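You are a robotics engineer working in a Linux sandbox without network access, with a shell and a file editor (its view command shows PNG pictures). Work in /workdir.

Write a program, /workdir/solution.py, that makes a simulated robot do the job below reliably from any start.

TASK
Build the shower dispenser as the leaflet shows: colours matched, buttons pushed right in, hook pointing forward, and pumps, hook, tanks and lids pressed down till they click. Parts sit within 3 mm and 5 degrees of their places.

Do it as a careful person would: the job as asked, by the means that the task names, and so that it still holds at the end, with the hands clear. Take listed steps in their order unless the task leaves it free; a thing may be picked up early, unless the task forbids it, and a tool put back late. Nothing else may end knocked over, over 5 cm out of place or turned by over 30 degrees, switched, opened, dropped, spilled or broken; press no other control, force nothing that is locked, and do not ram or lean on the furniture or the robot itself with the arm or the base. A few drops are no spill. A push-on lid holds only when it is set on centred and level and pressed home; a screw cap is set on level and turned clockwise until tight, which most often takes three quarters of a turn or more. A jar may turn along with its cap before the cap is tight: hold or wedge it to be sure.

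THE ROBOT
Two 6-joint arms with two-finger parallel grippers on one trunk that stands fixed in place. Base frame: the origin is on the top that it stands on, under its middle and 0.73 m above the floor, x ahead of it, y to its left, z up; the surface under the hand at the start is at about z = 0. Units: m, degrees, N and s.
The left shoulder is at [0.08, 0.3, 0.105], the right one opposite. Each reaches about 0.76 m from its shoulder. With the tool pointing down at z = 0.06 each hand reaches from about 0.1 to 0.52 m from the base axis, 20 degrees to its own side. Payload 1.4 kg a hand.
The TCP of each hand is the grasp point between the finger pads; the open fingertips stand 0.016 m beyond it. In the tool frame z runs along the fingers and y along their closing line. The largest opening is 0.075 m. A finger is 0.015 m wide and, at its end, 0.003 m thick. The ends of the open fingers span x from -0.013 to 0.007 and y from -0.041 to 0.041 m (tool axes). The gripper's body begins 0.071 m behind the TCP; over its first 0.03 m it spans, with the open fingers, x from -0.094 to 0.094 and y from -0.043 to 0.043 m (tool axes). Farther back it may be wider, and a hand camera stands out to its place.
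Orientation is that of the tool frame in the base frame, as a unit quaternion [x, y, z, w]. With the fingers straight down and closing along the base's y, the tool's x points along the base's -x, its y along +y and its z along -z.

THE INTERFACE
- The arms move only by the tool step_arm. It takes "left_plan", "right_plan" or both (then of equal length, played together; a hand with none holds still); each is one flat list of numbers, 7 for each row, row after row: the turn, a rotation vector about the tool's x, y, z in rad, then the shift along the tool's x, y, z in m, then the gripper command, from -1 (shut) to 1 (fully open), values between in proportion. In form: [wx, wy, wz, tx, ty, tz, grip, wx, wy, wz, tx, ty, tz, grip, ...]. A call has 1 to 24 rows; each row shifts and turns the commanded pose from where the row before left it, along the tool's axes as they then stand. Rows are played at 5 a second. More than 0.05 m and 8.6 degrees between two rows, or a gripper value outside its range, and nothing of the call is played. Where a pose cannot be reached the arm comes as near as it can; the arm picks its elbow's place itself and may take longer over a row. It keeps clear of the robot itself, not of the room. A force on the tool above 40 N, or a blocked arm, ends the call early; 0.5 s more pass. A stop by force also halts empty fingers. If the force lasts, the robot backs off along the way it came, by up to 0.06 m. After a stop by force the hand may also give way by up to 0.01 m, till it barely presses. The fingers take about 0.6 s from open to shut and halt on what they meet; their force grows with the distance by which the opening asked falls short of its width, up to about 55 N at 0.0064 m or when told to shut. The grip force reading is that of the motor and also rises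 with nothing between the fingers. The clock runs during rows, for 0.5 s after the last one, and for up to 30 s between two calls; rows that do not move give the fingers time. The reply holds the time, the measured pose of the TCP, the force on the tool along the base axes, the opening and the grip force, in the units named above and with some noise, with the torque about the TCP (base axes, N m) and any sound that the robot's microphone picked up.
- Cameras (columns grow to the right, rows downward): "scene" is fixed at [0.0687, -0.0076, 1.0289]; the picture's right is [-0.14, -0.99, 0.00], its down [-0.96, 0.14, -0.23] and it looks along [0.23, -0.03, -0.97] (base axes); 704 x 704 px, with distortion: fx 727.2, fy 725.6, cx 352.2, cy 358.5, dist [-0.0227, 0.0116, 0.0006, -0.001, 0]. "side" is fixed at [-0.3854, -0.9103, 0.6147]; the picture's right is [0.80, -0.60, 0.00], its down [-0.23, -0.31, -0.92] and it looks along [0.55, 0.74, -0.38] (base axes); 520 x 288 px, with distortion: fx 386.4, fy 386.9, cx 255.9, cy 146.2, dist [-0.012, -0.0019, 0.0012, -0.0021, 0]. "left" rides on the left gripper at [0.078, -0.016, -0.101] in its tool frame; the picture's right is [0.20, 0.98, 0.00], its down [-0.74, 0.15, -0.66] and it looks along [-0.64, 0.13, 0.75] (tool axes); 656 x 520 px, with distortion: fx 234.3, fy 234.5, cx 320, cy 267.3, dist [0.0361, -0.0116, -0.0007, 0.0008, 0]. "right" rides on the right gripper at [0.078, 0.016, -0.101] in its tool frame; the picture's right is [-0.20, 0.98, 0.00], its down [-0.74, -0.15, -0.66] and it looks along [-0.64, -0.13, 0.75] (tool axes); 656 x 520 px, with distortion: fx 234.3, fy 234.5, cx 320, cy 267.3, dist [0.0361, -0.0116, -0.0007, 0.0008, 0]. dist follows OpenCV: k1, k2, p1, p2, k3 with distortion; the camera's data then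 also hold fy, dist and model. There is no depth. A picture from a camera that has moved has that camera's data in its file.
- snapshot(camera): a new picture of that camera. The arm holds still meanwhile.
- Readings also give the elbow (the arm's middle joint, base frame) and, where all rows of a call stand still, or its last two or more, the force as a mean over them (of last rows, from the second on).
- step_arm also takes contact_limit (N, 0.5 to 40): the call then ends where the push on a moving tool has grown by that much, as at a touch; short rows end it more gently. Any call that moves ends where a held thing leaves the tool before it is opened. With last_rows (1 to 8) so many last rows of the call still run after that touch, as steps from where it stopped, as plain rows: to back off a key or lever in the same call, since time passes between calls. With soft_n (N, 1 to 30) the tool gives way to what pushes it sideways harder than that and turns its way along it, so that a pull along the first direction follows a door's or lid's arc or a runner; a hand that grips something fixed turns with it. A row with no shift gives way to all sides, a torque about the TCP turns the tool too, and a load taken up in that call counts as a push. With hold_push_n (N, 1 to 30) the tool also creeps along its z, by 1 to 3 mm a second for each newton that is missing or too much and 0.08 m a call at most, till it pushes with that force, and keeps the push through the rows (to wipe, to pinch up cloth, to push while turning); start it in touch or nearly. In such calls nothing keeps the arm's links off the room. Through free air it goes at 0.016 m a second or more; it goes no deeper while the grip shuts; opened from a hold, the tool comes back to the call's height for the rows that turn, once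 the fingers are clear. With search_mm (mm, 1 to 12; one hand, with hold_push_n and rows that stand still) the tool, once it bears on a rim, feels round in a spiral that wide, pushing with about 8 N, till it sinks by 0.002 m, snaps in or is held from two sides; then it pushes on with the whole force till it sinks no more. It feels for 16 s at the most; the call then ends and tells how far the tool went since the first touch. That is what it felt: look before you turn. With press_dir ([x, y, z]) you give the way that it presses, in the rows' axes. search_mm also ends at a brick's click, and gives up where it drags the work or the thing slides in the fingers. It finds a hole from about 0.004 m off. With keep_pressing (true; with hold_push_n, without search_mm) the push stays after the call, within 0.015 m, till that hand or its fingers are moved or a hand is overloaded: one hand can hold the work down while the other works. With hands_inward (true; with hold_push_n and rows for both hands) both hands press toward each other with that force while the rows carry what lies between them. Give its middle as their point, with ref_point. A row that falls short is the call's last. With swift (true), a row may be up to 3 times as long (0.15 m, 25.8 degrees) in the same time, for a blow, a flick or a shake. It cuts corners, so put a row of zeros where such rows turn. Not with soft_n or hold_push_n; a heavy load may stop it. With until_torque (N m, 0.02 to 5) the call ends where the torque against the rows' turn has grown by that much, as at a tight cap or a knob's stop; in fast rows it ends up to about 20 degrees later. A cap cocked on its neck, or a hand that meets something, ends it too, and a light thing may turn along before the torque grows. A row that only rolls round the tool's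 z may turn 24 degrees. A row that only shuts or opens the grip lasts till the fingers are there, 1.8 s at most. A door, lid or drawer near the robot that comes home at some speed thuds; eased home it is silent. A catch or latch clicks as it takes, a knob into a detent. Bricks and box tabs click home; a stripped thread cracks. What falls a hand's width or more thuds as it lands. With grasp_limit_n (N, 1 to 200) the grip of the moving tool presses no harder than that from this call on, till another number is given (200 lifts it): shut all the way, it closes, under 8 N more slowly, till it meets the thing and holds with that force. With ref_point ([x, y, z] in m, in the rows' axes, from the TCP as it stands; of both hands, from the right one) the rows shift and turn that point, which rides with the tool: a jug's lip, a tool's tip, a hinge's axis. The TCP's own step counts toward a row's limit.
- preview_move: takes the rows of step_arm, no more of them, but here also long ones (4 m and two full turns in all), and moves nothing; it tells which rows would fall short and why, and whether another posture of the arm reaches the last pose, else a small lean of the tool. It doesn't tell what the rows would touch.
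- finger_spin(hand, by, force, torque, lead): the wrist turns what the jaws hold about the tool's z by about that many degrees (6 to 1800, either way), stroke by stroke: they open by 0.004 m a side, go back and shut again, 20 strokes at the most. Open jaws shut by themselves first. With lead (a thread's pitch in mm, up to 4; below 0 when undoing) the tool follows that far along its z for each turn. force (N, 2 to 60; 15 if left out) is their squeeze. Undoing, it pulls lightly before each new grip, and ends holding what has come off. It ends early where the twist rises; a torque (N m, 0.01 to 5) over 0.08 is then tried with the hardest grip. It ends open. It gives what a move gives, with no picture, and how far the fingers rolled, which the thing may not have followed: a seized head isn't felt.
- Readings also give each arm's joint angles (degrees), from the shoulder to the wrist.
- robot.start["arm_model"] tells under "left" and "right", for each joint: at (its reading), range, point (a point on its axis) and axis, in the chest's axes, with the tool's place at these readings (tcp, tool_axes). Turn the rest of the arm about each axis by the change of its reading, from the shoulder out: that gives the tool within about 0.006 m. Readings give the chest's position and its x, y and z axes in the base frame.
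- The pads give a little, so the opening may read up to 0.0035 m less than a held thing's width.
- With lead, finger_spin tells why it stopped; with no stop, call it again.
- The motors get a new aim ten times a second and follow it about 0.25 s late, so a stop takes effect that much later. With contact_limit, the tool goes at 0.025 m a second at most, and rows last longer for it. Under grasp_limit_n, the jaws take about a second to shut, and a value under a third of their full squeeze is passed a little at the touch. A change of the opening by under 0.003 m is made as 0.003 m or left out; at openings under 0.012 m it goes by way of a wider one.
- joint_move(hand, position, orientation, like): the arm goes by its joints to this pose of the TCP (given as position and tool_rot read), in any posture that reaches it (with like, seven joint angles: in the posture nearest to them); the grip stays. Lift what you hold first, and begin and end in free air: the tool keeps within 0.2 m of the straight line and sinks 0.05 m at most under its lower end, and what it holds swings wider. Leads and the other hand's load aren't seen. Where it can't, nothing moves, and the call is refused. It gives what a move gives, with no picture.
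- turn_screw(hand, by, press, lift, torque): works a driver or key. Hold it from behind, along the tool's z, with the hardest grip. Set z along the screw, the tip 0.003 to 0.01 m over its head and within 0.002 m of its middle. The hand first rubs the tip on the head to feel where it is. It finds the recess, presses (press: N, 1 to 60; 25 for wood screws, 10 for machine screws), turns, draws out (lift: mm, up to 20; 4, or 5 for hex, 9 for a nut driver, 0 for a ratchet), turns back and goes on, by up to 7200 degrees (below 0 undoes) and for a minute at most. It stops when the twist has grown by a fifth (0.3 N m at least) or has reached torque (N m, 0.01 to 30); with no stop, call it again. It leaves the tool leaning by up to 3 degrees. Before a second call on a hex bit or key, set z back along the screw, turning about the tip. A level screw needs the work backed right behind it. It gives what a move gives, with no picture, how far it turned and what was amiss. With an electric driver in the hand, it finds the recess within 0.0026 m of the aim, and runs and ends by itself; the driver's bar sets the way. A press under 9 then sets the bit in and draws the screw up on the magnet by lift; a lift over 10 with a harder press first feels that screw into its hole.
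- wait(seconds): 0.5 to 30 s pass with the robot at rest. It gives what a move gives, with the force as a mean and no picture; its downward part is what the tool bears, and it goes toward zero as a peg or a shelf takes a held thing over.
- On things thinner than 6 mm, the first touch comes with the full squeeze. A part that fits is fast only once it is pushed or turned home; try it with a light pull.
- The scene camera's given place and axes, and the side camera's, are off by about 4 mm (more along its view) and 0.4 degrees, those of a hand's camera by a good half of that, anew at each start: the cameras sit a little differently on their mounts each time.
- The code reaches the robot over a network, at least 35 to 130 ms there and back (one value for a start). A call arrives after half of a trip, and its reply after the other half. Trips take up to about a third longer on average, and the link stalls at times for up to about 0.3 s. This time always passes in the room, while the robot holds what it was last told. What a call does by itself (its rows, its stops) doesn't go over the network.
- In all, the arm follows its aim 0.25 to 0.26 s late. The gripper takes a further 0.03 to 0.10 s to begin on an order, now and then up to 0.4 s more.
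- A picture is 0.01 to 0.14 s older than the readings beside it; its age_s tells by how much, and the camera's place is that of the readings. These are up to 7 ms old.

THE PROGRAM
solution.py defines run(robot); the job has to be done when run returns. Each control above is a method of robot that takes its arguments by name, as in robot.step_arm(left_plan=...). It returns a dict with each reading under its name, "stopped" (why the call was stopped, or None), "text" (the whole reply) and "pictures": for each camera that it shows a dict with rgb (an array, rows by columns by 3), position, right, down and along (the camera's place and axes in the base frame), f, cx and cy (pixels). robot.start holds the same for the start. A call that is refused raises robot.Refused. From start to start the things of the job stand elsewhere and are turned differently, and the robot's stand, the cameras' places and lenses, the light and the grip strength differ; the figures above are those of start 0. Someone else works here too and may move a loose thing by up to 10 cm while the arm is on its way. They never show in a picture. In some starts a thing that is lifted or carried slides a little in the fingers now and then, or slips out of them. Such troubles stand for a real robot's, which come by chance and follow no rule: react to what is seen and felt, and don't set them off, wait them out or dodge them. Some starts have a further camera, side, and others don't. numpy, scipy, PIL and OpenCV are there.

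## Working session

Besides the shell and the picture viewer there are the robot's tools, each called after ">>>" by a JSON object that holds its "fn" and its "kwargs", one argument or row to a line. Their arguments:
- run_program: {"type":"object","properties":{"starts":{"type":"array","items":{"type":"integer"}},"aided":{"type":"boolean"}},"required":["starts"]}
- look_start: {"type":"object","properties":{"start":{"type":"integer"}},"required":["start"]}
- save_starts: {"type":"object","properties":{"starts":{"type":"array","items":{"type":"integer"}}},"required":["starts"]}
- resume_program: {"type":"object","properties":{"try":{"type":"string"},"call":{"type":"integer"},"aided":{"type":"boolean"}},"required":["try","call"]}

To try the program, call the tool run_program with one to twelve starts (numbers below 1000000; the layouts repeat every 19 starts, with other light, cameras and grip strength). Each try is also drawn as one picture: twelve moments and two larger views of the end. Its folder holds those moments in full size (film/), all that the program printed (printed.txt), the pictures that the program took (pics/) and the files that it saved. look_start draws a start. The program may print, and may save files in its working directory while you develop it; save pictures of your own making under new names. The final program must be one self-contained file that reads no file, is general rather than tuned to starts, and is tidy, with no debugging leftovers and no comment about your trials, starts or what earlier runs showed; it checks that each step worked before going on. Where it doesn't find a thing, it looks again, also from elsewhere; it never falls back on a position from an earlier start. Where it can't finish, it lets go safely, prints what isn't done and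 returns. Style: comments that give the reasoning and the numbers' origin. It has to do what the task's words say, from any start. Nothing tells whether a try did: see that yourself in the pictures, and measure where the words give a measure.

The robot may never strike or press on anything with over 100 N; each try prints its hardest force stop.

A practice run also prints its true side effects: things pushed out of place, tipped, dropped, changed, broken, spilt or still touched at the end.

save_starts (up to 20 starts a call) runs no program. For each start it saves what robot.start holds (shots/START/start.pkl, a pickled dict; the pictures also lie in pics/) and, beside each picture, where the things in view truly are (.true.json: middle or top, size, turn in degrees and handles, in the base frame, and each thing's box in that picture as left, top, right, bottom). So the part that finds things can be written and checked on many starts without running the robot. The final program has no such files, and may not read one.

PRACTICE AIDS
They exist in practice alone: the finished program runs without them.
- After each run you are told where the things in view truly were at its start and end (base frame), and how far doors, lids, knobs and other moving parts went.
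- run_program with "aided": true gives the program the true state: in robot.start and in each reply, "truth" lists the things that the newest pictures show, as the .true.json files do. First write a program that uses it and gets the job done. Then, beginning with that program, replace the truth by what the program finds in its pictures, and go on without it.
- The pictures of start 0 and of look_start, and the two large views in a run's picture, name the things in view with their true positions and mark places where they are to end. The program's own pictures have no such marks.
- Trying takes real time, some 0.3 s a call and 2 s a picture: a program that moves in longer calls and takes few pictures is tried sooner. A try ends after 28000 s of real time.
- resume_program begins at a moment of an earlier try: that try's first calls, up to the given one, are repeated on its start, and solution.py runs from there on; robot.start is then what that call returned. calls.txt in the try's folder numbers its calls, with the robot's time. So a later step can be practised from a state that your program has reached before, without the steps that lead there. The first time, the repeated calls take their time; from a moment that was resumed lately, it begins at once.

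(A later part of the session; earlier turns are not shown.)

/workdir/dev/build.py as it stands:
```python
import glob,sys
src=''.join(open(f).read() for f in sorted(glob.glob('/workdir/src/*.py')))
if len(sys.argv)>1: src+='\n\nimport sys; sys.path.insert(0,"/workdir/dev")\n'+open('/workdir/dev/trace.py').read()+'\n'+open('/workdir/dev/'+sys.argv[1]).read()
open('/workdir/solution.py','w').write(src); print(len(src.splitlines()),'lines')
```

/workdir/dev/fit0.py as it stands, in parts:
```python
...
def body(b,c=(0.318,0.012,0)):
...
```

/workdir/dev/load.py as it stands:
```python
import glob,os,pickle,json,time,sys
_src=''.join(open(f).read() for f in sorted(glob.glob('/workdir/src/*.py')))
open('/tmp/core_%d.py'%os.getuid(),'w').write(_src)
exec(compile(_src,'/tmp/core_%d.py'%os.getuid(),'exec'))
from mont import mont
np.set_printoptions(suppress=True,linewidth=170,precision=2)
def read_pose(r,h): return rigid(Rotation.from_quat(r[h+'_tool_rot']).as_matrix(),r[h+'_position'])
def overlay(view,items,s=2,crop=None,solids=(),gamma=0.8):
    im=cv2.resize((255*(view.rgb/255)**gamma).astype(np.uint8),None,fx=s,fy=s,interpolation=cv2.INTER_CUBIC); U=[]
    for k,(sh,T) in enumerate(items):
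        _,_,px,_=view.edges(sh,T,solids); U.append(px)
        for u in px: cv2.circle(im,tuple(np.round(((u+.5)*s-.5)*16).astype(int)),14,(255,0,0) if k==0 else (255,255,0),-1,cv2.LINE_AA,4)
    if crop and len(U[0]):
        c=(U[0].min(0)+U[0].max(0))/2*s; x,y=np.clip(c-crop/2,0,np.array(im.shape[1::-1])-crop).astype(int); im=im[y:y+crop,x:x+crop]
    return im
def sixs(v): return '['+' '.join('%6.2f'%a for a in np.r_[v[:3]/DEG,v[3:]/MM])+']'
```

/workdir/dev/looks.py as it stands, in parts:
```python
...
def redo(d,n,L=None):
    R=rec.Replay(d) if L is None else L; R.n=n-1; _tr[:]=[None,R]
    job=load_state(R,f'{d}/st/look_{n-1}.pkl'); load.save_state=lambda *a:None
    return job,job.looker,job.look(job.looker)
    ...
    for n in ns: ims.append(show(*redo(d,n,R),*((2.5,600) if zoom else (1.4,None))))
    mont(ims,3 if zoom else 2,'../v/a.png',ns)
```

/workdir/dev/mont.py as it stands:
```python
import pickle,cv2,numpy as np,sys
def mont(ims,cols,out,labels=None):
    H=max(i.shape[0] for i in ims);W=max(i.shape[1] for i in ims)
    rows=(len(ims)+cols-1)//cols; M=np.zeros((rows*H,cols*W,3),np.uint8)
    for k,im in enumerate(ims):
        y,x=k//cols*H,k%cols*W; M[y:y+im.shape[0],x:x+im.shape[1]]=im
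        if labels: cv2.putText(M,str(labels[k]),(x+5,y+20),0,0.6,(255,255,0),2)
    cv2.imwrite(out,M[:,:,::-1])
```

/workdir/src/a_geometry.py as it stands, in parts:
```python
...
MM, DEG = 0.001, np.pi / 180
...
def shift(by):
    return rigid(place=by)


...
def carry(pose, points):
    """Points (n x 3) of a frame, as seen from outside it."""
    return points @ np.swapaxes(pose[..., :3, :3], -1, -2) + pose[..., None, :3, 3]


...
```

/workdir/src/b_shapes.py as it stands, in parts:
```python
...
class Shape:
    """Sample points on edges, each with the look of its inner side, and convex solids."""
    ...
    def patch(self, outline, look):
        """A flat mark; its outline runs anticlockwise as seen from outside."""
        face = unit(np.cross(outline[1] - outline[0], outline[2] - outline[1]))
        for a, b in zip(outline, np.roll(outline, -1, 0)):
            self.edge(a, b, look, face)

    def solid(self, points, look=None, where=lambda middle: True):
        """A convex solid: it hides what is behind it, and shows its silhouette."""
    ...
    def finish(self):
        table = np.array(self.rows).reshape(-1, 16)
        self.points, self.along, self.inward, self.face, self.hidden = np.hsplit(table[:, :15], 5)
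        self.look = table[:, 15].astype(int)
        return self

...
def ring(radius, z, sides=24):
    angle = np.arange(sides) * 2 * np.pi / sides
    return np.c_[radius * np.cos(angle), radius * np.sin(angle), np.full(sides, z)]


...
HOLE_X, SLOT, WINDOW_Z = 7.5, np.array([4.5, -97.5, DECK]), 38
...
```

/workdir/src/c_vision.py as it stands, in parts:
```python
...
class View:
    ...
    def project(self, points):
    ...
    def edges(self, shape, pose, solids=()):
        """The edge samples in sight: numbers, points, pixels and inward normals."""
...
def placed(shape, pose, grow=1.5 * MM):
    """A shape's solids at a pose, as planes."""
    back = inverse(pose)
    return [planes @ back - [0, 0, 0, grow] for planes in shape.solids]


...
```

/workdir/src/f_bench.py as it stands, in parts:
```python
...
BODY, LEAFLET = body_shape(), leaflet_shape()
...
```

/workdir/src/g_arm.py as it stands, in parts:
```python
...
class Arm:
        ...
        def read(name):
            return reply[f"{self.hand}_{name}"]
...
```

```bash
cd /workdir && cat src/c_vision.py
```

```text
# --------------------------------------------------------------------------
# Vision: fitting a shape's edges to pictures.
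# --------------------------------------------------------------------------

def soft(value, width):
    return 1 / (1 + np.exp(np.clip(-value / width, -20, 20)))


def sample(image, pixels):
    """Bilinear look-up of an n x m array of pixels."""
    return cv2.remap(image, pixels.astype(np.float32), None, cv2.INTER_LINEAR,
                     borderMode=cv2.BORDER_REPLICATE)


def given_pose(picture):
    axes = np.array([picture["right"], picture["down"], picture["along"]]).T
    return rigid(Rotation.from_matrix(axes).as_matrix(), picture["position"])


class View:
    """A picture, its camera's pose, and how much each pixel has each look."""

    def __init__(self, picture, pose, solids=()):
        self.pose, self.solids = pose, list(solids)
        self.rgb = picture["rgb"].astype(np.float32)
        self.focal = np.array([picture["f"], picture.get("fy", picture["f"])])
        self.centre = np.array([picture["cx"], picture["cy"]])
        self.lens = np.array(picture.get("dist", np.zeros(5)), float)
        self.size = np.array(self.rgb.shape[1::-1])
        # Ratios of the channels stay put when the light changes. As logarithms
        # (red / green, blue / green), the board is at (0.31, -0.16).
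        red, green, blue = np.log(cv2.GaussianBlur(self.rgb, (0, 0), 0.7) + 8).transpose(2, 0, 1)
        u, v, level = red - green, blue - green, (red + green + blue) / 3
        board = (abs(u - 0.31) < 0.12) & (abs(v + 0.16) < 0.12) & (abs(level - 4.45) < 0.45)
        middle = 4.5
        if board.mean() > 0.02:
            u, v = u - np.median(u[board]) + 0.31, v - np.median(v[board]) - 0.16
            middle = np.median(level[board])
        # The limits lie between white (0.05, 0) and each colour with the lamp's glare on it.
        colours = [soft(np.minimum(v - u - 0.16, -u - 0.03), 0.04),
                   soft(np.minimum(u - 0.15, 2 * v - 0.07), 0.035),
                   soft(np.minimum(-u, -v) - 0.06, 0.035)]
        grey = soft(0.23 - u + v, 0.05) * (1 - np.max(colours, 0))
        bright = soft(level - middle - 0.2, 0.1)
        brown = soft(u - 0.22, 0.03) * soft(-v, 0.03) * soft(middle + 0.5 - level, 0.1)
        # A pump is told from the board by its hue, and from grey things by its brightness.
        black, white = grey * (1 - bright), grey * bright
        self.looks = np.array(colours + [2 * level, -2 * level, grey, black, brown, soft(-v - 0.8, 0.05),
                                         0.8 * (black - level), 0.5 * (white + grey + level)], np.float32)

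    def project(self, points):
        local = (points - self.pose[:3, 3]) @ self.pose[:3, :3]
        flat = local[..., :2] / np.maximum(local[..., 2:], 0.01)
        x, y = flat[..., 0], flat[..., 1]
        k1, k2, p1, p2, k3 = self.lens
        r2 = np.minimum(x * x + y * y, 3.6)  # the lens model folds back beyond the corners
        gain = 1 + r2 * (k1 + r2 * (k2 + r2 * k3))
        bent = np.stack([x * gain + 2 * p1 * x * y + p2 * (r2 + 2 * x * x),
                         y * gain + 2 * p2 * x * y + p1 * (r2 + 2 * y * y)], -1)
        return bent * self.focal + self.centre

    def at_height(self, pixels, z):
        """Where the rays of these pixels meet a level plane."""
        flat = cv2.undistortPoints(((pixels - self.centre) / self.focal).reshape(-1, 1, 2),
                                   np.eye(3), self.lens)[:, 0]
        rays = np.c_[flat, np.ones(len(flat))] @ self.pose[:3, :3].T
        eye = self.pose[:3, 3]
        return eye + rays * ((z - eye[2]) / np.minimum(rays[:, 2], -1e-3))[:, None]

    def scale(self, point):
        """Pixels per metre at a point."""
        return self.focal[0] / np.maximum((point - self.pose[:3, 3]) @ self.pose[:3, 2], 0.03)

    def outline(self, corners):
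        """A mask of what a convex thing with these corners covers."""
        pairs = np.array(list(itertools.combinations(corners, 2)))
        points = np.linspace(pairs[:, 0], pairs[:, 1], 12).reshape(-1, 3)
        points = points[unit(points - self.pose[:3, 3]) @ self.pose[:3, 2] > 0.3]
        mask = np.zeros(self.size[::-1], np.uint8)
        if len(points) > 2:
            cv2.fillConvexPoly(mask, cv2.convexHull(np.rint(self.project(points)).astype(np.int32)), 1)
        return mask

    def blobs(self, look, z, allowed, least=0.5):
        """Patches of a look, laid on a level plane: their points and areas."""
        mask = (self.looks[LOOKS.index(look)] > least).astype(np.uint8) & allowed
        mask = cv2.morphologyEx(mask, cv2.MORPH_OPEN, np.ones((3, 3), np.uint8))
        for contour in cv2.findContours(mask, cv2.RETR_LIST, cv2.CHAIN_APPROX_NONE)[0]:
            if cv2.contourArea(contour, oriented=True) < 0:  # the others are holes
                points = self.at_height(contour[:, 0].astype(float), z)
                yield points, cv2.contourArea(points[:, :2].astype(np.float32))

    def sees(self, points, solids=()):
        """Which points are in the picture, with no solid in front of them."""
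        pixels, eye = self.project(points), self.pose[:3, 3]
        seen = ((pixels > 3) & (pixels < self.size - 4)).all(1)
        seen &= (points - eye) @ self.pose[:3, 2] > 0.02
        for planes in self.solids + list(solids):
            start = planes[:, :3] @ eye + planes[:, 3]
            rate = (points[seen] - eye) @ planes[:, :3].T
            share = -start / np.where(abs(rate) < 1e-12, 1e-12, rate)
            enter = np.where(rate < 0, share, 0).max(1)
            leave = np.where(rate >= 0, share, 1).min(1)
            seen[seen] = np.maximum(enter, 0) >= np.minimum(leave, 1)
        return seen

    def edges(self, shape, pose, solids=()):
        """The edge samples in sight: numbers, points, pixels and inward normals."""
        to_eye = unit(carry(inverse(pose), self.pose[None, :3, 3]) - shape.points)
        least = np.where(shape.hidden.any(1), 0, 0.15)  # marks blur at a grazing angle
        index = np.flatnonzero(((shape.face * to_eye).sum(1) > least)
                               & ((shape.hidden * to_eye).sum(1) <= 0))
        points = carry(pose, shape.points[index])
        seen = self.sees(points, list(solids) + placed(shape, pose, -0.4 * MM))
        index, points = index[seen], points[seen]
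        pixels = self.project(points)
        along, inward = (self.project(points + 1e-4 * way[index] @ pose[:3, :3].T) - pixels
                         for way in (shape.along, shape.inward))
        normals = unit(along[:, ::-1] * [-1, 1])
        return index, points, pixels, normals * np.sign((normals * inward).sum(1))[:, None]

    def contrast(self, looks, pixels, normals, reach):
        """How much more of its look lies inside each edge than outside it."""
        inner, outer = (np.clip(np.rint(pixels + way * reach * normals), 0, self.size - 1).astype(int)
                        for way in (1, -1))
        return np.clip(self.looks[looks, inner[..., 1], inner[..., 0]]
                       - self.looks[looks, outer[..., 1], outer[..., 0]], -0.5, 1)

    def search(self, looks, pixels, normals, reach):
        """The offset of the best edge along each normal, and its strength (0 to 1)."""
        offsets = np.arange(-round(2 * reach), round(2 * reach) + 1) / 2
        line = pixels[:, None] + offsets[:, None] * normals[:, None]
        across = normals[:, None]
        step = length(sample(self.rgb, line + across / 2) - sample(self.rgb, line - across / 2))
        match = sum(self.contrast(looks[:, None], line, across, r) for r in (1.6, 2.8)) / 2
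        strength = np.clip(1.3 * match, 0, 1) * np.minimum(1.3 * step / (step + 10), 1)
        peak = (step[:, 1:-1] >= step[:, 2:]) & (step[:, 1:-1] > step[:, :-2])
        strength = strength[:, 1:-1] * peak
        best = (strength * np.exp(-0.5 * (offsets[1:-1] / reach) ** 2)).argmax(1)
        row = np.arange(len(best))
        a, b, c = (step[row, best + k] for k in range(3))
        fine = np.clip(0.5 * (a - c) / np.minimum(a - 2 * b + c, -1e-6), -1, 1)
        return offsets[best + 1] + fine / 2, strength[row, best]

    def slopes(self, points, normals, frame):
        """Pixels that each edge moves along its normal for a twist in `frame`."""
        local = (points - self.pose[:3, 3]) @ self.pose[:3, :3]
        pull = normals * self.focal / local[:, 2:]
        pull = np.c_[pull, -(pull * local[:, :2]).sum(1) / local[:, 2]]
        pull = pull @ self.pose[:3, :3].T @ frame[:3, :3]
        return np.c_[np.cross(carry(inverse(frame), points), pull), pull]


def placed(shape, pose, grow=1.5 * MM):
    """A shape's solids at a pose, as planes."""
    back = inverse(pose)
    return [planes @ back - [0, 0, 0, grow] for planes in shape.solids]


@dataclass
class Fit:
    pose: np.ndarray
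    score: float        # the share of the edges in sight that were found in place
    count: int          # edge samples in sight
    weight: np.ndarray  # what the pictures tell of a twist in the fit's frame (1 / covariance)

    @property
    def merit(self):
        """The edges explained, beyond the 0.3 of them that chance may give."""
        return (self.score - 0.3) * self.count


def fit(views, shape, guess, sigma, frame=None, solids=()):
    """The pose of a shape that is off `guess` by about `sigma`, a twist in `frame`."""
    frame = shift(guess[:3, 3]) if frame is None else frame
    local = inverse(frame) @ guess
    rng = np.random.default_rng(0)

    def sightings(six):
        pose = frame @ twist(six) @ local
        found = [(view, *view.edges(shape, pose, solids)) for view in views]
        return [entry for entry in found if len(entry[1])]

    def doubt(found, sigma):
        """By how many pixels the edges may be off."""
        return max([np.sqrt(((view.slopes(points, normals, frame) * sigma) ** 2).sum(1).mean())
                    for view, _, points, _, normals in found], default=0)

    # Far off, nearest edges mislead: draw poses and keep the best, in rounds.
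    six, width = np.zeros(6), sigma
    found = sightings(six)
    for _ in range(7):
        off = doubt(found, width)
        if off < 1.5:
            break
        draws = six + width * np.r_[np.zeros((1, 6)), rng.normal(size=(300, 6))]
        poses, merit = frame @ twist(draws) @ local, -0.7 * ((draws / sigma) ** 2).sum(1)
        for view, index, points, _, normals in found:
            pick = rng.permutation(len(index))[:200]
            pixels = view.project(carry(poses, shape.points[index[pick]]))
            widest = np.maximum(5 * MM * view.scale(points[pick, None]), 5)  # within the narrower marks
            for reach in (2, np.clip(off / 2, 3, widest)):
                merit += view.contrast(shape.look[index[pick]], pixels, normals[pick], reach).sum(1) / 2
        best = draws[np.argsort(-merit)[:15]]
        six, width = best[:7].mean(0), 0.25 * width + 0.75 * best.std(0)
        found = sightings(six)

    # Then Gauss-Newton on the distances to the edges, searching ever nearer.
    weight, hits = np.zeros((6, 6)), [np.zeros(0)]
    for reach in (6, 4, 3, 2.5, 2, 2):
        if not found:
            break
        # Close by, the 0.25 mm to which a shape is known count for more than the blur.
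        coarse = np.concatenate([np.hypot(0.95, 0.35 * MM * view.scale(points))
                                 for view, _, points, _, _ in found])
        reach = min(reach, 2 + 2 * doubt(found, sigma))
        slope, offset, strength = (np.concatenate(column) for column in zip(*[
            (view.slopes(points, normals, frame),
             *view.search(shape.look[index], pixels, normals, reach * np.median(coarse) ** 2))
            for view, index, points, pixels, normals in found]))
        slope, offset, step = slope / coarse[:, None], offset / coarse, np.zeros(6)
        for _ in range(4):
            miss = offset - slope @ step
            trust = strength / (1 + (miss / (reach / 4)) ** 2) / (reach / 3) ** 2
            weight = slope.T @ (trust[:, None] * slope)
            step = np.linalg.solve(weight + np.diag(sigma ** -2.0),
                                   slope.T @ (trust * offset) - six / sigma ** 2)
        hits = [strength * np.exp(-0.5 * ((offset - slope @ step) / 0.8) ** 2)]
        six = untwist(twist(step) @ twist(six))
        found = sightings(six)
    hits = hits[0]
    return Fit(frame @ twist(six) @ local, hits.sum() / max(len(hits), 1), len(hits), weight)


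def sweep(view, shape, poses, span, solids=()):
    """Slide a shape over the table from each pose; the best places, likeliest first."""
    step = 3 * MM if max(span) < 0.06 else 5 * MM
    slides = np.stack(np.meshgrid(*(np.arange(-s, s + MM, step) for s in span)), -1).reshape(-1, 2)
    results = []
    for pose in poses:
        index, points, pixels, normals = view.edges(shape, pose, solids)
        if len(index) < 12:
            continue
        pick = np.unique(np.linspace(0, len(index) - 1, 90).astype(int))
        rates = np.array([view.project(points[pick] + MM * way) - pixels[pick] for way in (X, Y)]) / MM
        moved = pixels[pick] + np.tensordot(slides, rates, 1)
        reach = max(2, step * view.scale(pose[:3, 3]))
        merit = view.contrast(shape.look[index[pick]], moved, normals[pick], reach).mean(1)
        # Of two equal matches, the one that explains more edges is the likelier.
        results.append((merit.max() * len(index) ** 0.3, shift([*slides[merit.argmax()], 0]) @ pose))
    return [pose for _, pose in sorted(results, key=lambda result: -result[0])]
```

```bash
cd /workdir && cat src/b_shapes.py
```

```text
# --------------------------------------------------------------------------
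# Shapes of the kit, as edges to look for. Sizes are in mm, measured from
# close-ups. In every part's frame z is up and -x the front when it is built in.
# --------------------------------------------------------------------------

COLOURS = ("blue", "pink", "green")
LOOKS = COLOURS + ("light", "dark", "grey", "black", "brown", "yellow", "barrel", "nozzle")


class Shape:
    """Sample points on edges, each with the look of its inner side, and convex solids."""

    def __init__(self, spacing):
        self.spacing, self.rows, self.solids, self.corners = spacing, [], [], np.zeros((0, 3))

    def edge(self, a, b, look, face, inward=None, hidden=(0, 0, 0)):
        """Seen while `face` is turned to the camera and `hidden` is not."""
        a, b = np.asarray(a, float), np.asarray(b, float)
        along, count = unit(b - a), max(1, round(length(b - a) / self.spacing))
        inward = np.cross(face, along) if inward is None else inward
        for share in (np.arange(count) + 0.5) / count:
            self.rows.append([*(a + share * (b - a)) * MM, *along, *unit(inward), *face, *hidden,
                              LOOKS.index(look)])

    def patch(self, outline, look):
        """A flat mark; its outline runs anticlockwise as seen from outside."""
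        face = unit(np.cross(outline[1] - outline[0], outline[2] - outline[1]))
        for a, b in zip(outline, np.roll(outline, -1, 0)):
            self.edge(a, b, look, face)

    def solid(self, points, look=None, where=lambda middle: True):
        """A convex solid: it hides what is behind it, and shows its silhouette."""
        hull = ConvexHull(points)
        self.solids.append(np.unique(hull.equations.round(6), axis=0) * [1, 1, 1, MM])
        self.corners = np.vstack([self.corners, points[hull.vertices] * MM])
        for corners, plane, beside in zip(hull.simplices, hull.equations, hull.neighbors):
            for k, other in enumerate(hull.equations[beside, :3]):
                a, b = points[np.delete(corners, k)]
                if look and plane[:3] @ other < 0.9999 and where((a + b) / 2):
                    self.edge(a, b, look, plane[:3], -plane[:3] - other, other)

    def finish(self):
        table = np.array(self.rows).reshape(-1, 16)
        self.points, self.along, self.inward, self.face, self.hidden = np.hsplit(table[:, :15], 5)
        self.look = table[:, 15].astype(int)
        return self

    @staticmethod
    def joined(members):
        """One shape made of several, each at its pose."""
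        whole = Shape(0)
        for shape, pose in members:
            ways = [way @ pose[:3, :3].T for way in (shape.along, shape.inward, shape.face, shape.hidden)]
            whole.rows += list(np.hstack([carry(pose, shape.points), *ways, shape.look[:, None]]))
            whole.solids += [planes @ inverse(pose) for planes in shape.solids]
        return whole.finish()


def ring(radius, z, sides=24):
    angle = np.arange(sides) * 2 * np.pi / sides
    return np.c_[radius * np.cos(angle), radius * np.sin(angle), np.full(sides, z)]


def rounded(half, radius, z):
    """A square with round corners."""
    angle = np.array([0, 30, 60, 90]) * DEG
    return np.array([[(half - radius) * sx + radius * np.cos(a + k * np.pi / 2),
                      (half - radius) * sy + radius * np.sin(a + k * np.pi / 2), z]
                     for k, (sx, sy) in enumerate([(1, 1), (-1, 1), (-1, -1), (1, -1)])
                     for a in angle])


def oblong(middle, u, v):
    return np.array([middle - u - v, middle + u - v, middle + u + v, middle - u + v])


def block(low, high):
    return np.array(list(itertools.product(*zip(low, high))), float)


def rod(a, b, radius):
    along = unit(np.subtract(b, a))
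    circle = ring(radius, 0, 12) @ np.array([Y, np.cross(along, Y), along])
    return np.vstack([circle + a, circle + b])


def pump_shape():
    shape = Shape(3)
    shape.solid(np.vstack([ring(10.3, -23), ring(11.8, -21), ring(11.8, 6.3)]), "barrel")
    shape.solid(np.vstack([ring(9, 6.3), ring(9, 18.5), ring(5, 23)]), "nozzle")
    return shape.finish()


def button_shape(colour):
    shape = Shape(3)
    half = np.array([19.0, 18.0, 11.0])
    shape.solid(np.vstack([block(cut - half, half - cut) for cut in 1.2 * (1 - np.eye(3))]), colour)
    return shape.finish()


def lid_shape(colour):
    shape = Shape(3)
    shape.solid(np.vstack([rounded(27, 7.5, -3), rounded(27, 7.5, 7), rounded(24.5, 5, 9)]), colour)
    shape.solid(np.vstack([rounded(21, 4, -9), rounded(23, 4, -3)]))
    return shape.finish()


def tank_shape(colour):
    """Clear walls, with a band round the foot and a label on every side."""
    shape = Shape(4)
    band = (-45.3, -27.5)
    shape.solid(np.vstack([rounded(27, 7, -47.5), rounded(27, 7, 47.5)]), "grey",
                where=lambda middle: not band[0] < middle[2] < band[1])
    for out in (X, Y, -X, -Y):
        side = np.cross(Z, out)
        shape.patch(oblong(27.2 * out + 2.5 * Z, 19 * side, 22.5 * Z), colour)
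        for z, inward in zip(band, (Z, -Z)):
            middle = 27.2 * out + z * Z
            shape.edge(middle - 20 * side, middle + 20 * side, colour, out, inward)
    return shape.finish()


def hook_shape():
    """A chrome block, whose upright faces mirror the board, and its wire."""
    shape = Shape(2.5)
    shape.solid(block([-12, -8, -22], [12, 8, 22]))
    for out in (Y, -Y):
        shape.patch(oblong(8 * out, 11.8 * np.cross(Z, out), 21.8 * Z), "grey")
    shape.patch(oblong(22 * Z, 11.8 * X, 7.8 * Y), "grey")
    shape.solid(rod([-12, 0, 12], [-30, 0, 12], 3.2), "grey")
    shape.solid(rod([-30, 0, 12], [-34, 0, 24], 3.2), "grey")
    return shape.finish()


# The body's frame lies on the table under the middle of its outline.
BOARD_TOP, DECK, FRONT, PLATE_TOP = 12, 62, -40.5, 102
BAY = {"blue": 77, "pink": 13, "green": -51}  # y of each colour's column
HOLE_X, SLOT, WINDOW_Z = 7.5, np.array([4.5, -97.5, DECK]), 38


def body_shape():
    shape = Shape(4)
    for colour, y in BAY.items():
        shape.patch(oblong(np.array([-29.5, y, DECK]), 7 * X, 28 * Y), colour)
        shape.patch(ring(12.5, DECK) + [HOLE_X, y, 0], "dark")
        shape.patch(oblong(np.array([FRONT, y, WINDOW_Z]), -18.5 * Y, 11.5 * Z), "dark")
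        shape.patch(oblong(np.array([FRONT, y, 55.8]), -28 * Y, 4.4 * Z), colour)
    shape.patch(oblong(SLOT, 12.5 * X, 8.5 * Y), "dark")
    shape.edge([-40.6, 106, DECK], [-40.6, -106, DECK], "light", Z)
    shape.edge([-36, -111.1, DECK], [36, -111.1, DECK], "light", Z)
    shape.edge([34, 111.1, DECK], [-36, 111.1, DECK], "light", Z)
    shape.edge([40.6, -106, DECK], [40.6, -86, DECK], "light", Z)
    shape.edge([40.5, -85, 101.6], [40.5, 107, 101.6], "grey", Z)
    shape.solid(block([FRONT, -111, BOARD_TOP], [40.5, 111, DECK]))
    shape.solid(block([36.5, -85, DECK], [40.5, 107, 101.6]))
    # The board's outline, far out, steadies the tilt of a view.
    shape.spacing = 12
    shape.patch(block([-133.4, -345.3, 0], [142.3, 371.2, 11.4])[[1, 5, 7, 3]], "brown")
    return shape.finish()


def leaflet_shape():
    """The card in its own frame: it stands on the y axis and faces -x."""
    shape = Shape(10)
    shape.patch(oblong(152 * Z, -210 * Y, 151 * Z), "grey")
    shape.solid(block([0, -210, 0], [3, 210, 304]))
    shape.spacing = 4
    for colour, y in zip(COLOURS, (-122, -148, -174)):  # the lids in the plan view
        shape.patch(oblong(np.array([0, y, 69]), -11 * Y, 12 * Z), colour)
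    return shape.finish()


def finger_shape(gap):
    """Both fingers in the tool frame, as their own camera sees them."""
    shape = Shape(2)
    to_camera = unit([0.6, 0, -0.8])
    for side in (1, -1):
        def at(x, y, z):
            return np.array([x, side * (y + gap / MM / 2), z])
        shape.edge(at(5.7, 3.1, 15), at(5.8, 7.5, -11), "dark", to_camera, -side * Y)
        shape.edge(at(5.8, 7.5, -11), at(6, 21.6, -45), "dark", to_camera, -side * Y)
        for _ in range(3):
            shape.edge(at(5.7, 0.6, 16.2), at(5.7, 2.2, 16.2), "dark", to_camera, -Z)
        shape.edge(at(-9, -0.15, 12), at(-38, 1.05, -21), "dark", to_camera, side * Y)
        for corners in ([(5.7, 0, 16.2), (5.7, 3, 16.2), (-6, 0, 16.2), (-6, 3, 16.2),
                         (6, 0, -11), (6, 7.5, -11), (-29, 0, -11), (-29, 7.5, -11)],
                        [(6, 0, -11), (6, 7.5, -11), (-29, 0, -11), (-29, 7.5, -11),
                         (7, 2, -68), (7, 30, -62), (-75, 2, -62), (-75, 30, -62)]):
            shape.solid(np.array([at(*corner) for corner in corners]))
    shape.solid(block([-95, -70, -110], [10, 70, -64]))
    return shape.finish()
```

```bash
cd /workdir/dev && python3 build.py && python3 looks.py ../runs/012_start21 64 149 160 268 48 233 z
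```

```text
1824 lines
  64    0.0   reg right True 0.93/261 x2 [ 0.15 -0.27  0.23 -0.10 -1.04 -0.77] 0.1s
 149    0.0   reg left True 0.92/326 x2 [-0.26 -0.28 -0.28 -1.87 -0.70 -1.18] 0.2s
 160    0.0   reg left True 0.92/330 x2 [ 0.01 -0.02  0.17 -0.13 -0.45 -0.43] 0.1s
 268    0.0   reg left True 0.85/365 x2 [-0.08 -0.00 -0.09  0.05  0.37  0.08] 0.1s
  48    0.0   reg left True 0.92/290 x2 [ 0.38  0.11  0.30 -0.12 -1.61  1.93] 0.1s
  48    0.0   hand 0.54/51 [ 0.06  1.47  0.08  0.60 -0.03 -0.10] gap 22.7
  48    0.0     true [  7. -49. 107.] tilt 0 yaw -175.0, est-true [0.7 0.  1.8]
 233    0.0   reg left True 0.80/41 x3 [ 0.04  0.01  0.04  0.06 -0.19 -0.10] 0.1s
 233    0.0   hand 0.84/50 [ 0.23  0.11  0.07 -0.26 -0.10  0.45] gap 22.7
 233    0.0     true [-76. 339.  97.] tilt 2 yaw 145.0, est-true [ 0.2  0.3 -0.5]
```

View /workdir/v/a.png

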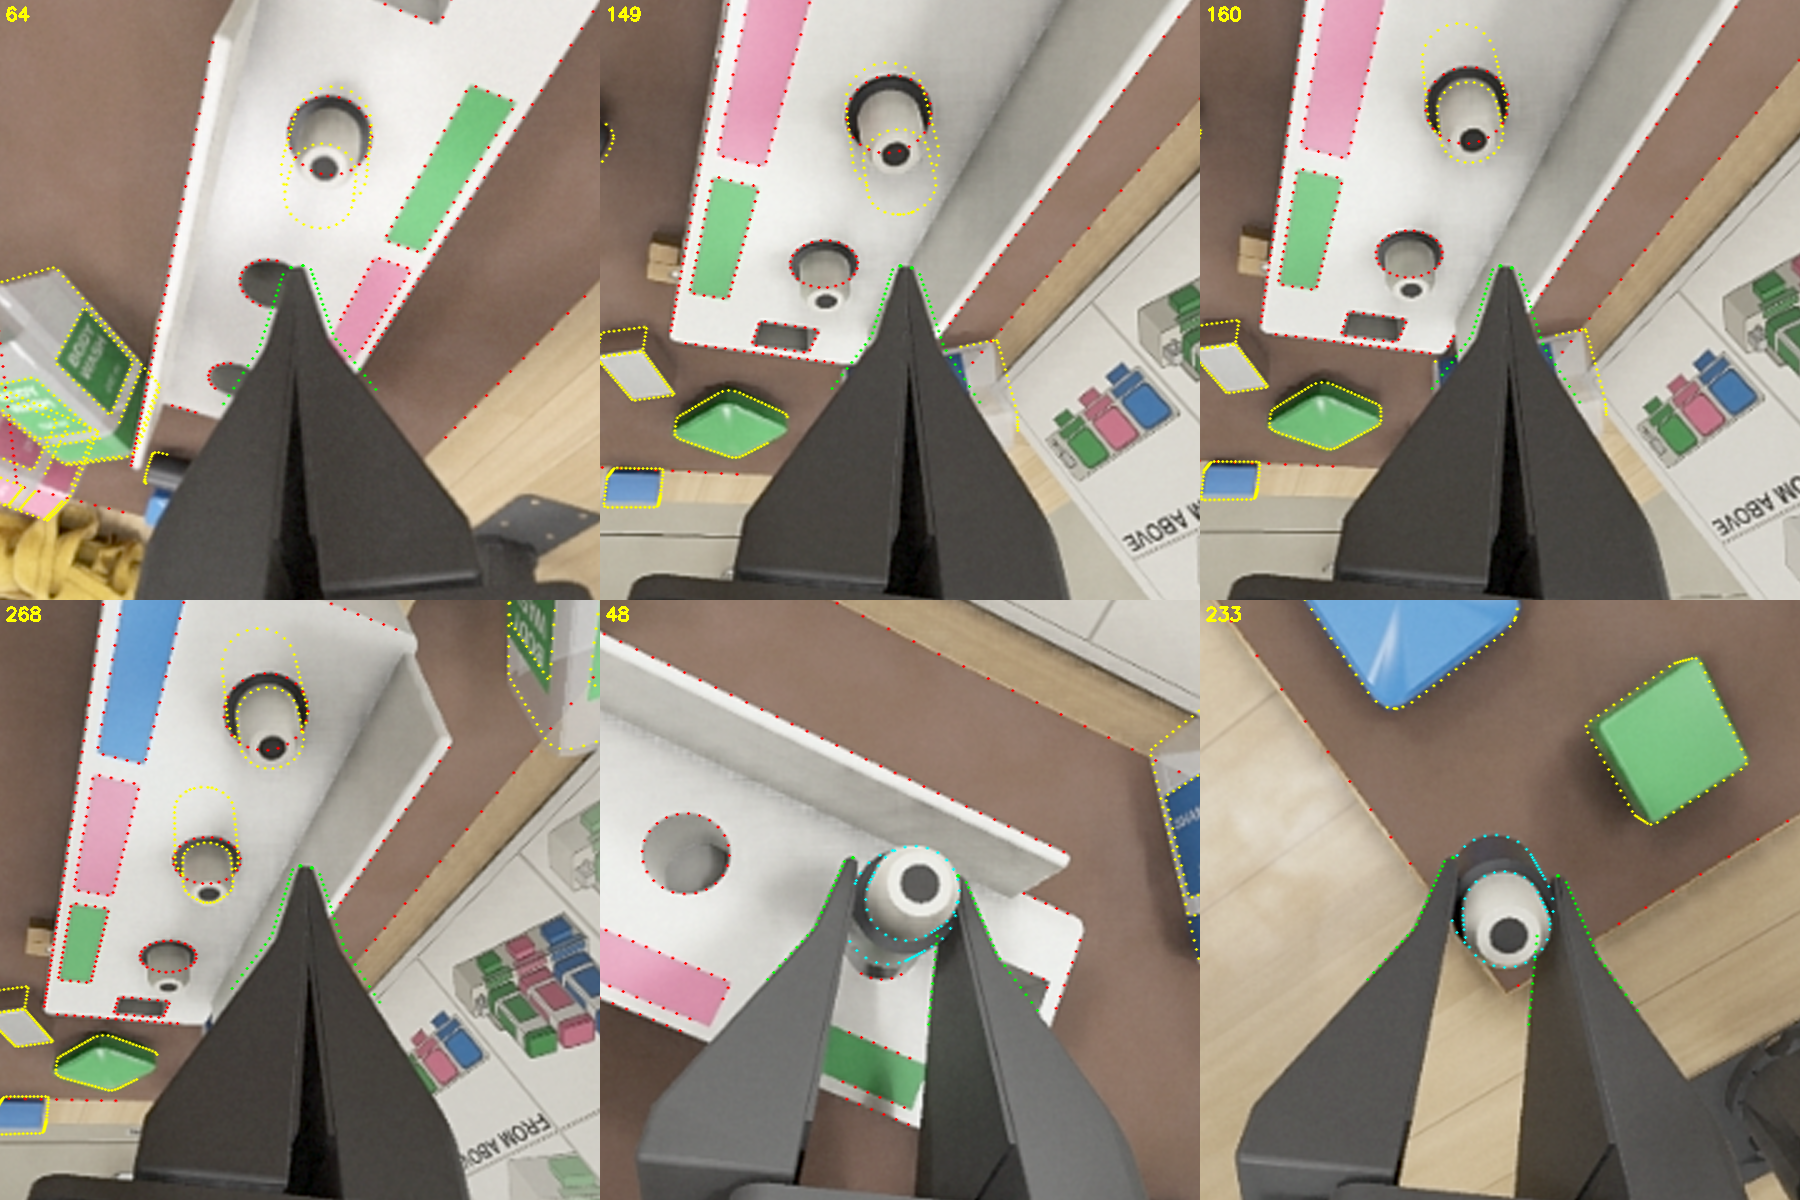

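```bash
cd /workdir/dev && cat load.py && cat > t29.py <<'EOF'
from looks import *
import load
def pshape(rd=3.7,zt=23,rt=5,zs=18.5,zb=6.3,rn=9):
    s=Shape(2)
    s.solid(np.vstack([ring(10.3,-23),ring(11.8,-21),ring(11.8,zb)]),"barrel")
    s.solid(np.vstack([ring(rn,zb),ring(rn,zs),ring(rt,zt)]),"nozzle")
    s.patch(ring(rd,zt+0.1,16),"dark")
    return s.finish()
ims=[]
for d,n,ys in (('../runs/012_start21',160,(13,-51)),('../runs/012_start21',268,(77,13,-51)),('../runs/012_start19',72,(13,)),('../runs/012_start21',215,(13,)),('../runs/012_start21',237,(13,))):
    job,arm,v=redo(d,n); b=job.bench
    for y in ys:
        P=b.body@shift(np.array([HOLE_X,y,55])*MM); sh=pshape()
        s=10; c=v.project(carry(P,np.array([[0,0,0.012]])))[0]; x0,y0=np.rint(c-30).astype(int)
        if min(x0,y0)<0: continue
        im=cv2.resize(v.rgb[y0:y0+60,x0:x0+60].astype(np.uint8),None,fx=s*.75,fy=s*.75,interpolation=cv2.INTER_CUBIC); s*=.75
        for S,Q,col in ((sh,P,(255,0,0)),(BODY,b.body,(0,160,0))):
            for u in v.edges(S,Q,placed(BODY,b.body,0) if S is sh else placed(sh,P,0))[2]: cv2.circle(im,tuple(np.round(((u-[x0,y0]+.5)*s-.5)*16).astype(int)),20,col,-1,cv2.LINE_AA,4)
        ims.append(im)
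mont(ims,4,'../v/a.png')
EOF
python3 t29.py
```

```text
import glob,os,pickle,json,time,sys
_src=''.join(open(f).read() for f in sorted(glob.glob('/workdir/src/*.py')))
open('/tmp/core_%d.py'%os.getuid(),'w').write(_src)
exec(compile(_src,'/tmp/core_%d.py'%os.getuid(),'exec'))
from mont import mont
np.set_printoptions(suppress=True,linewidth=170,precision=2)
def read_pose(r,h): return rigid(Rotation.from_quat(r[h+'_tool_rot']).as_matrix(),r[h+'_position'])
def overlay(view,items,s=2,crop=None,solids=(),gamma=0.8):
    im=cv2.resize((255*(view.rgb/255)**gamma).astype(np.uint8),None,fx=s,fy=s,interpolation=cv2.INTER_CUBIC); U=[]
    for k,(sh,T) in enumerate(items):
        _,_,px,_=view.edges(sh,T,solids); U.append(px)
        for u in px: cv2.circle(im,tuple(np.round(((u+.5)*s-.5)*16).astype(int)),14,(255,0,0) if k==0 else (255,255,0),-1,cv2.LINE_AA,4)
    if crop and len(U[0]):
        c=(U[0].min(0)+U[0].max(0))/2*s; x,y=np.clip(c-crop/2,0,np.array(im.shape[1::-1])-crop).astype(int); im=im[y:y+crop,x:x+crop]
    return im
def sixs(v): return '['+' '.join('%6.2f'%a for a in np.r_[v[:3]/DEG,v[3:]/MM])+']'
 160    0.0   reg left True 0.92/330 x2 [ 0.01 -0.02  0.17 -0.13 -0.45 -0.43] 0.2s
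 268    0.0   reg left True 0.85/365 x2 [-0.08 -0.00 -0.09  0.05  0.37  0.08] 0.2s
  72    0.0   reg left True 0.93/323 x2 [-0.03 -0.03 -0.06 -0.16 -0.03  0.07] 0.1s
 215    0.0   reg left True 0.87/317 x2 [ 0.37 -0.02 -0.20  1.08 -1.08  1.99] 0.1s
 215    0.0   hand 0.60/58 [-0.07 -0.20 -0.03 -0.02  0.03  0.00] gap 22.7
 215    0.0     true [ 14. -52. 115.] tilt 1 yaw -155.0, est-true [-0.5  0.4  2.5]
 237    0.0   reg left True 0.88/229 x2 [ 0.32  0.31  0.08  0.45 -1.71 -0.32] 0.1s
 237    0.0   hand 0.64/50 [ 0.10  0.05  0.02 -0.01 -0.00 -0.04] gap 22.7
 237    0.0     true [ 10.  76. 109.] tilt 0 yaw -140.0, est-true [-0.7  0.4  1.1]
```

View /workdir/v/a.png

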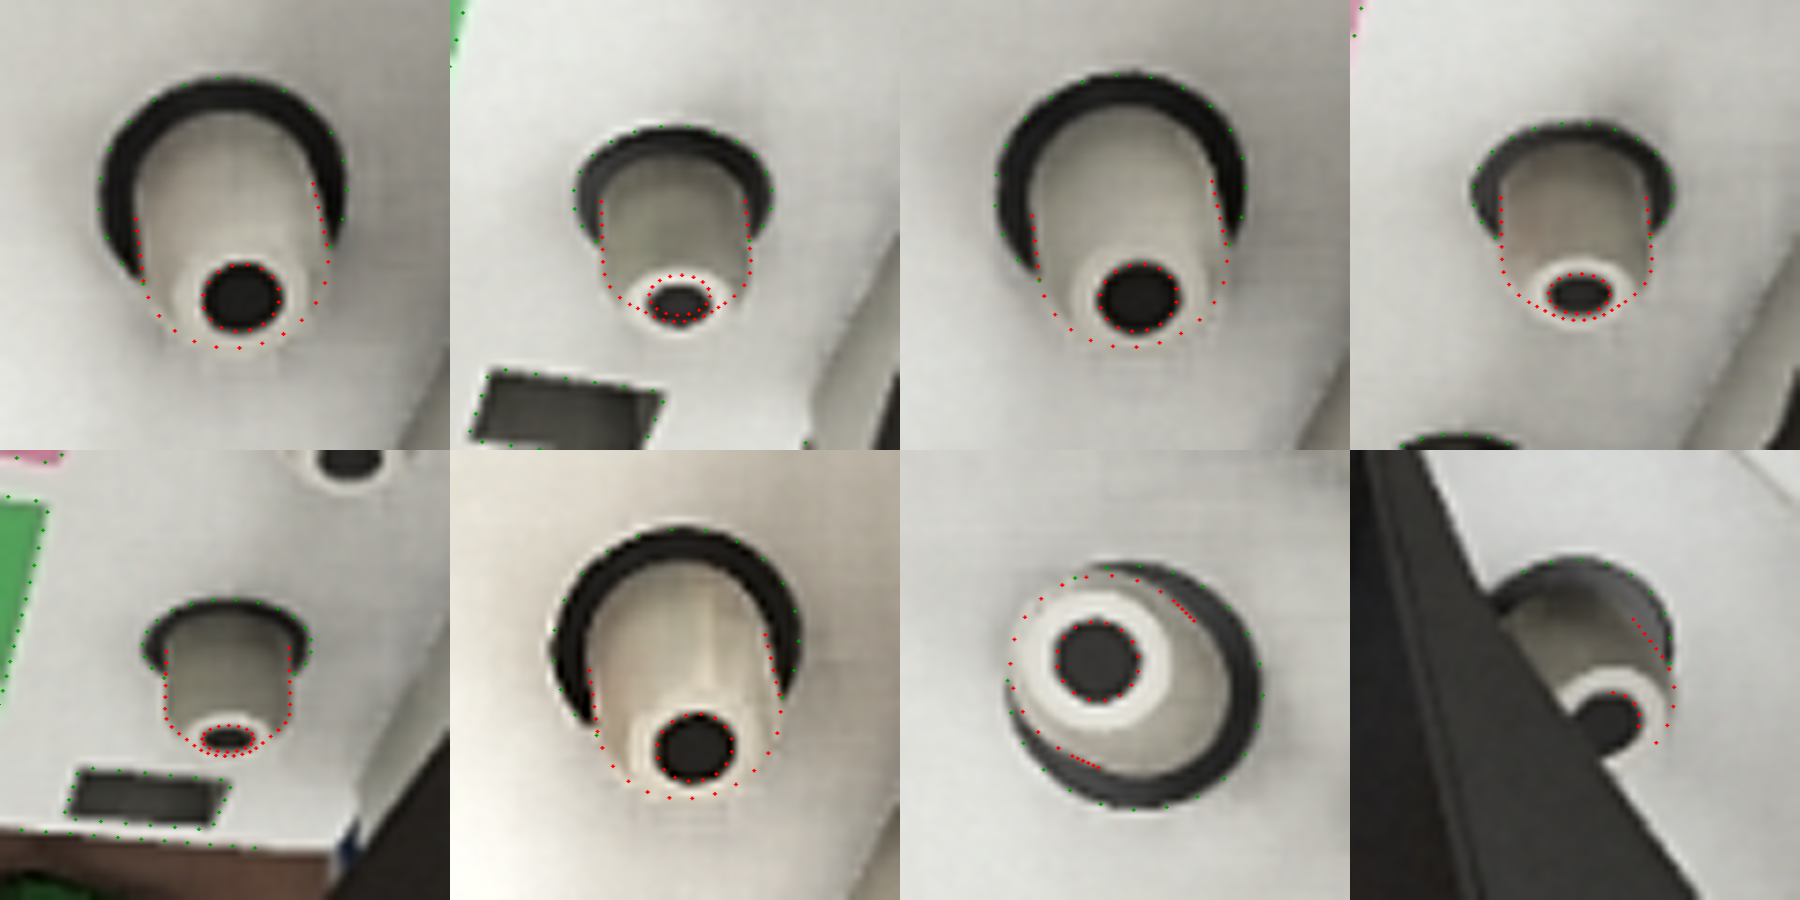

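```bash
cd /workdir && python3 - <<'EOF'
import re
p='src/b_shapes.py'; s=open(p).read()
s=s.replace('''    shape.solid(np.vstack([ring(9, 6.3), ring(9, 18.5), ring(5, 23)]), "nozzle")
''','''    shape.solid(np.vstack([ring(9, 6.3), ring(9, 19.3), ring(6.1, 23)]), "nozzle")
    shape.patch(ring(9, 6.3, 18), "light")   # the nozzle's foot
    shape.patch(ring(3.75, 23, 16), "dark")  # its bore
''')
open(p,'w').write(s)
EOF
cd dev && python3 looks.py ../runs/012_start21 48 54 57 133 139 142 219 233 237 239 244 | grep -v reg; cat ../src/a_geometry.py; grep -l preview ../runs/*/calls.txt
```

```text
  48    0.0   hand 0.63/76 [-0.05  1.21 -0.06  0.43 -0.08 -0.16] gap 22.7
  48    0.0     true [  7. -49. 107.] tilt 0 yaw -175.0, est-true [0.5 0.  1.7]
  54    0.0   hand 0.60/76 [-0.07 -0.07 -0.04  0.03 -0.09 -0.18] gap 22.7
  54    0.0     true [  7. -50.  87.] tilt 1 yaw -175.0, est-true [ 0.5 -0.5  1.7]
  57    0.0   hand 0.57/68 [-0.14  0.24 -0.17  0.03 -0.05 -0.13] gap 22.7
  57    0.0     true [  7. -51.  74.] tilt 0 yaw -175.0, est-true [ 0.3 -0.3  2.1]
 133    0.0   hand 0.76/84 [-0.16 -0.12 -0.13  1.09  0.03 -1.32] gap 22.7
 133    0.0     true [  3.  14. 108.] tilt 1 yaw 138.0, est-true [ 0.2 -0.4  1.4]
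 139    0.0   hand 0.63/84 [ 0.08  0.13  0.08  0.39  0.05 -0.45] gap 22.7
 139    0.0     true [ 7. 13. 86.] tilt 1 yaw 138.0, est-true [-0.1 -0.   1.1]
 142    0.0   hand 0.65/79 [ 0.08 -0.05  0.08  0.07  0.07 -0.16] gap 22.7
 142    0.0     true [ 7. 13. 74.] tilt 0 yaw 138.0, est-true [ 0.3 -0.   1.3]
 219    0.0   hand 0.84/79 [-0.14  0.42 -0.09 -0.09  0.00  0.25] gap 22.7
 219    0.0     true [-77. 339.  95.] tilt 2 yaw 144.0, est-true [-0.3  0.1  1.8]
 233    0.0   hand 0.84/75 [ 0.12  0.00  0.03 -0.23 -0.12  0.41] gap 22.7
 233    0.0     true [-76. 339.  97.] tilt 2 yaw 145.0, est-true [-0.1  0.1 -0.7]
 237    0.0   hand 0.74/75 [-0.06 -0.07 -0.04  0.18 -0.04 -0.35] gap 22.7
 237    0.0     true [ 10.  76. 109.] tilt 0 yaw -140.0, est-true [-0.7  0.4  1.4]
 239    0.0   hand 0.76/67 [ 0.10 -0.96  0.03 -0.06 -0.08 -0.24] gap 22.7
 239    0.0     true [ 8. 77. 81.] tilt 1 yaw -141.0, est-true [-0.5 -0.3  0.8]
 244    0.0   hand 0.73/75 [ 0.08  3.86  0.01  0.67 -0.02 -0.05] gap 22.7
 244    0.0     true [ 7. 77. 89.] tilt 3 yaw -140.0, est-true [ 0.  -0.2  0.2]
import contextlib
import itertools
from dataclasses import dataclass

import cv2
import numpy as np
from scipy.sparse.csgraph import dijkstra
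from scipy.spatial import ConvexHull
from scipy.spatial.transform import Rotation

MM, DEG = 0.001, np.pi / 180
X, Y, Z = np.eye(3)


# --------------------------------------------------------------------------
# Rigid motions. Poses are 4 x 4 matrices; all of these also take stacks.
# --------------------------------------------------------------------------

def rigid(turn=np.eye(3), place=np.zeros(3)):
    turn, place = np.asarray(turn, float), np.asarray(place, float)
    pose = np.zeros(np.broadcast_shapes(turn.shape[:-2], place.shape[:-1]) + (4, 4))
    pose[..., :3, :3], pose[..., :3, 3], pose[..., 3, 3] = turn, place, 1
    return pose


def shift(by):
    return rigid(place=by)


def spin(vector):
    """The pose that turns by a rotation vector."""
    vector = np.asarray(vector, float)
    turn = Rotation.from_rotvec(vector.reshape(-1, 3)).as_matrix()
    return rigid(turn.reshape(vector.shape[:-1] + (3, 3)))


def about(axis, radians):
    return spin(np.multiply.outer(radians, axis))


def inverse(pose):
    turn = np.swapaxes(pose[..., :3, :3], -1, -2)
    return rigid(turn, -(turn @ pose[..., :3, 3:])[..., 0])


def twist(six):
    """The pose of a rotation vector and a shift, given as six numbers."""
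    six = np.asarray(six, float)
    return shift(six[..., 3:]) @ spin(six[..., :3])


def untwist(pose):
    vector = Rotation.from_matrix(pose[..., :3, :3].reshape(-1, 3, 3)).as_rotvec()
    return np.concatenate([vector.reshape(pose.shape[:-2] + (3,)), pose[..., :3, 3]], -1)


def carry(pose, points):
    """Points (n x 3) of a frame, as seen from outside it."""
    return points @ np.swapaxes(pose[..., :3, :3], -1, -2) + pose[..., None, :3, 3]


def length(vectors):
    return np.linalg.norm(vectors, axis=-1)


def unit(vectors):
    vectors = np.asarray(vectors, float)
    return vectors / (length(vectors)[..., None] + 1e-12)


def across(vector, axis):
    """The length of a vector's part at right angles to an axis."""
    return length(np.cross(vector, axis))


def between(a, b):
    """The angle between two unit vectors."""
    return np.arccos(np.clip((a * b).sum(-1), -1, 1))


def apart(a, b):
    """The distance and the angle between two poses."""
    step = untwist(inverse(a) @ b)
    return length(step[..., 3:]), length(step[..., :3])


def spread(degrees, millimetres):
    """Standard deviations of a pose, from one or three numbers of each kind."""
    return np.r_[np.broadcast_to(degrees, 3) * DEG, np.broadcast_to(millimetres, 3) * MM]


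# --------------------------------------------------------------------------
# The arms. Joints: base yaw, shoulder, elbow, wrist pitch, wrist tilt, roll,
# signed alike for both arms. The lengths are those of robot.start["arm_model"].
# --------------------------------------------------------------------------

SIDE = {"left": 1, "right": -1}
SHOULDER_OUT, UPPER_ARM, FOREARM, WRIST = 0.020, 0.264, 0.2522, 0.074
FOREARM_BEND = 13.76 * DEG
TOOL = np.array([0.044, 0, 0.1663])  # the TCP, from where the tilt and roll axes cross
# The base could swing farther, but there is no work behind the robot.
# The elbow and the tilt also keep off the angles at which the arm loses a freedom.
LOWEST = np.array([-125, -88, 32, -88, -78, -118]) * DEG
HIGHEST = np.array([125, 118, 175, 88, 78, 118]) * DEG
FULL_GAP = 0.075
STIFFNESS = np.array([80, 80, 80, 10, 10, 10])  # N m per radian: the force read against the lag
MOST_LEAD = 10 * DEG                            # with a larger lag the arm counts as blocked


def links(base, q):
    """The frames of the upper arm, forearm, wrist and tool at joint angles q."""
    q = np.asarray(q, float)
    upper = (shift(base) @ about(Z, q[..., 0]) @ shift(SHOULDER_OUT * X)
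             @ about(Y, q[..., 1]))
    fore = upper @ shift(UPPER_ARM * Z) @ about(Y, q[..., 2] - FOREARM_BEND)
    wrist = fore @ shift(FOREARM * Z) @ about(Y, q[..., 3] + FOREARM_BEND)
    tool = wrist @ shift(WRIST * Z) @ about(X, q[..., 4]) @ about(Z, q[..., 5]) @ shift(TOOL)
    return upper, fore, wrist, tool


def forward(base, q):
    return links(base, q)[3]


def solve(base, pose):
    """Joint angles, elbow up, for tool poses; NaN where the arm is too short."""
    turn = pose[..., :3, :3]
    crossing = pose[..., :3, 3] - turn @ TOOL - base
    yaw = np.arctan2(crossing[..., 1], crossing[..., 0])
    cos, sin = np.cos(yaw)[..., None], np.sin(yaw)[..., None]
    outward = cos * turn[..., 0, :] + sin * turn[..., 1, :]
    sideways = cos * turn[..., 1, :] - sin * turn[..., 0, :]
    pitch = (np.arctan2(outward[..., 2], turn[..., 2, 2]) + np.pi / 2) % (2 * np.pi) - np.pi / 2
    tilt = -np.arcsin(np.clip(sideways[..., 2], -1, 1))
    roll = np.arctan2(sideways[..., 0], sideways[..., 1])
    out = length(crossing[..., :2]) - SHOULDER_OUT - WRIST * np.sin(pitch)
    up = crossing[..., 2] - WRIST * np.cos(pitch)
    bend = (out ** 2 + up ** 2 - UPPER_ARM ** 2 - FOREARM ** 2) / (2 * UPPER_ARM * FOREARM)
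    bend = np.arccos(np.where(abs(bend) <= 1, bend, np.nan))
    shoulder = np.arctan2(out, up) - np.arctan2(FOREARM * np.sin(bend),
                                                UPPER_ARM + FOREARM * np.cos(bend))
    elbow = bend + FOREARM_BEND
    return np.stack([yaw, shoulder, elbow, pitch - shoulder - elbow, tilt, roll], -1)


def jacobian(q):
    """The tool's twist, in its own axes, for a small turn of each joint."""
    return untwist(inverse(forward(X, q)) @ forward(X, q + 1e-5 * np.eye(6))).T / 1e-5


def leads(q, point, force):
    """How far each joint's aim must lead for a point of the tool to push with a force."""
    moved = carry(forward(X, q[..., None, :] + 1e-5 * np.eye(7, 6)), point[..., None, None, :])[..., 0, :]
    return (moved[..., :6, :] - moved[..., 6:, :]) @ force / 1e-5 / STIFFNESS


def limit_gap(q):
    """The angle left to the nearest limit; below zero if out of reach."""
    q = np.asarray(q, float)
    lean = np.sin(np.cumsum(q[..., 1:4], -1) - [0, FOREARM_BEND, 0])
    out = SHOULDER_OUT + lean @ [UPPER_ARM, FOREARM, WRIST]
    # With the wrist over the base's axis, the base's angle is undefined: stay 6 cm in front.
    gap = np.minimum(np.minimum(q - LOWEST, HIGHEST - q).min(-1), (out - 0.06) / 0.3)
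    return np.nan_to_num(gap, nan=-1)
../runs/002_start0/calls.txt
../runs/011_start21/calls.txt
```

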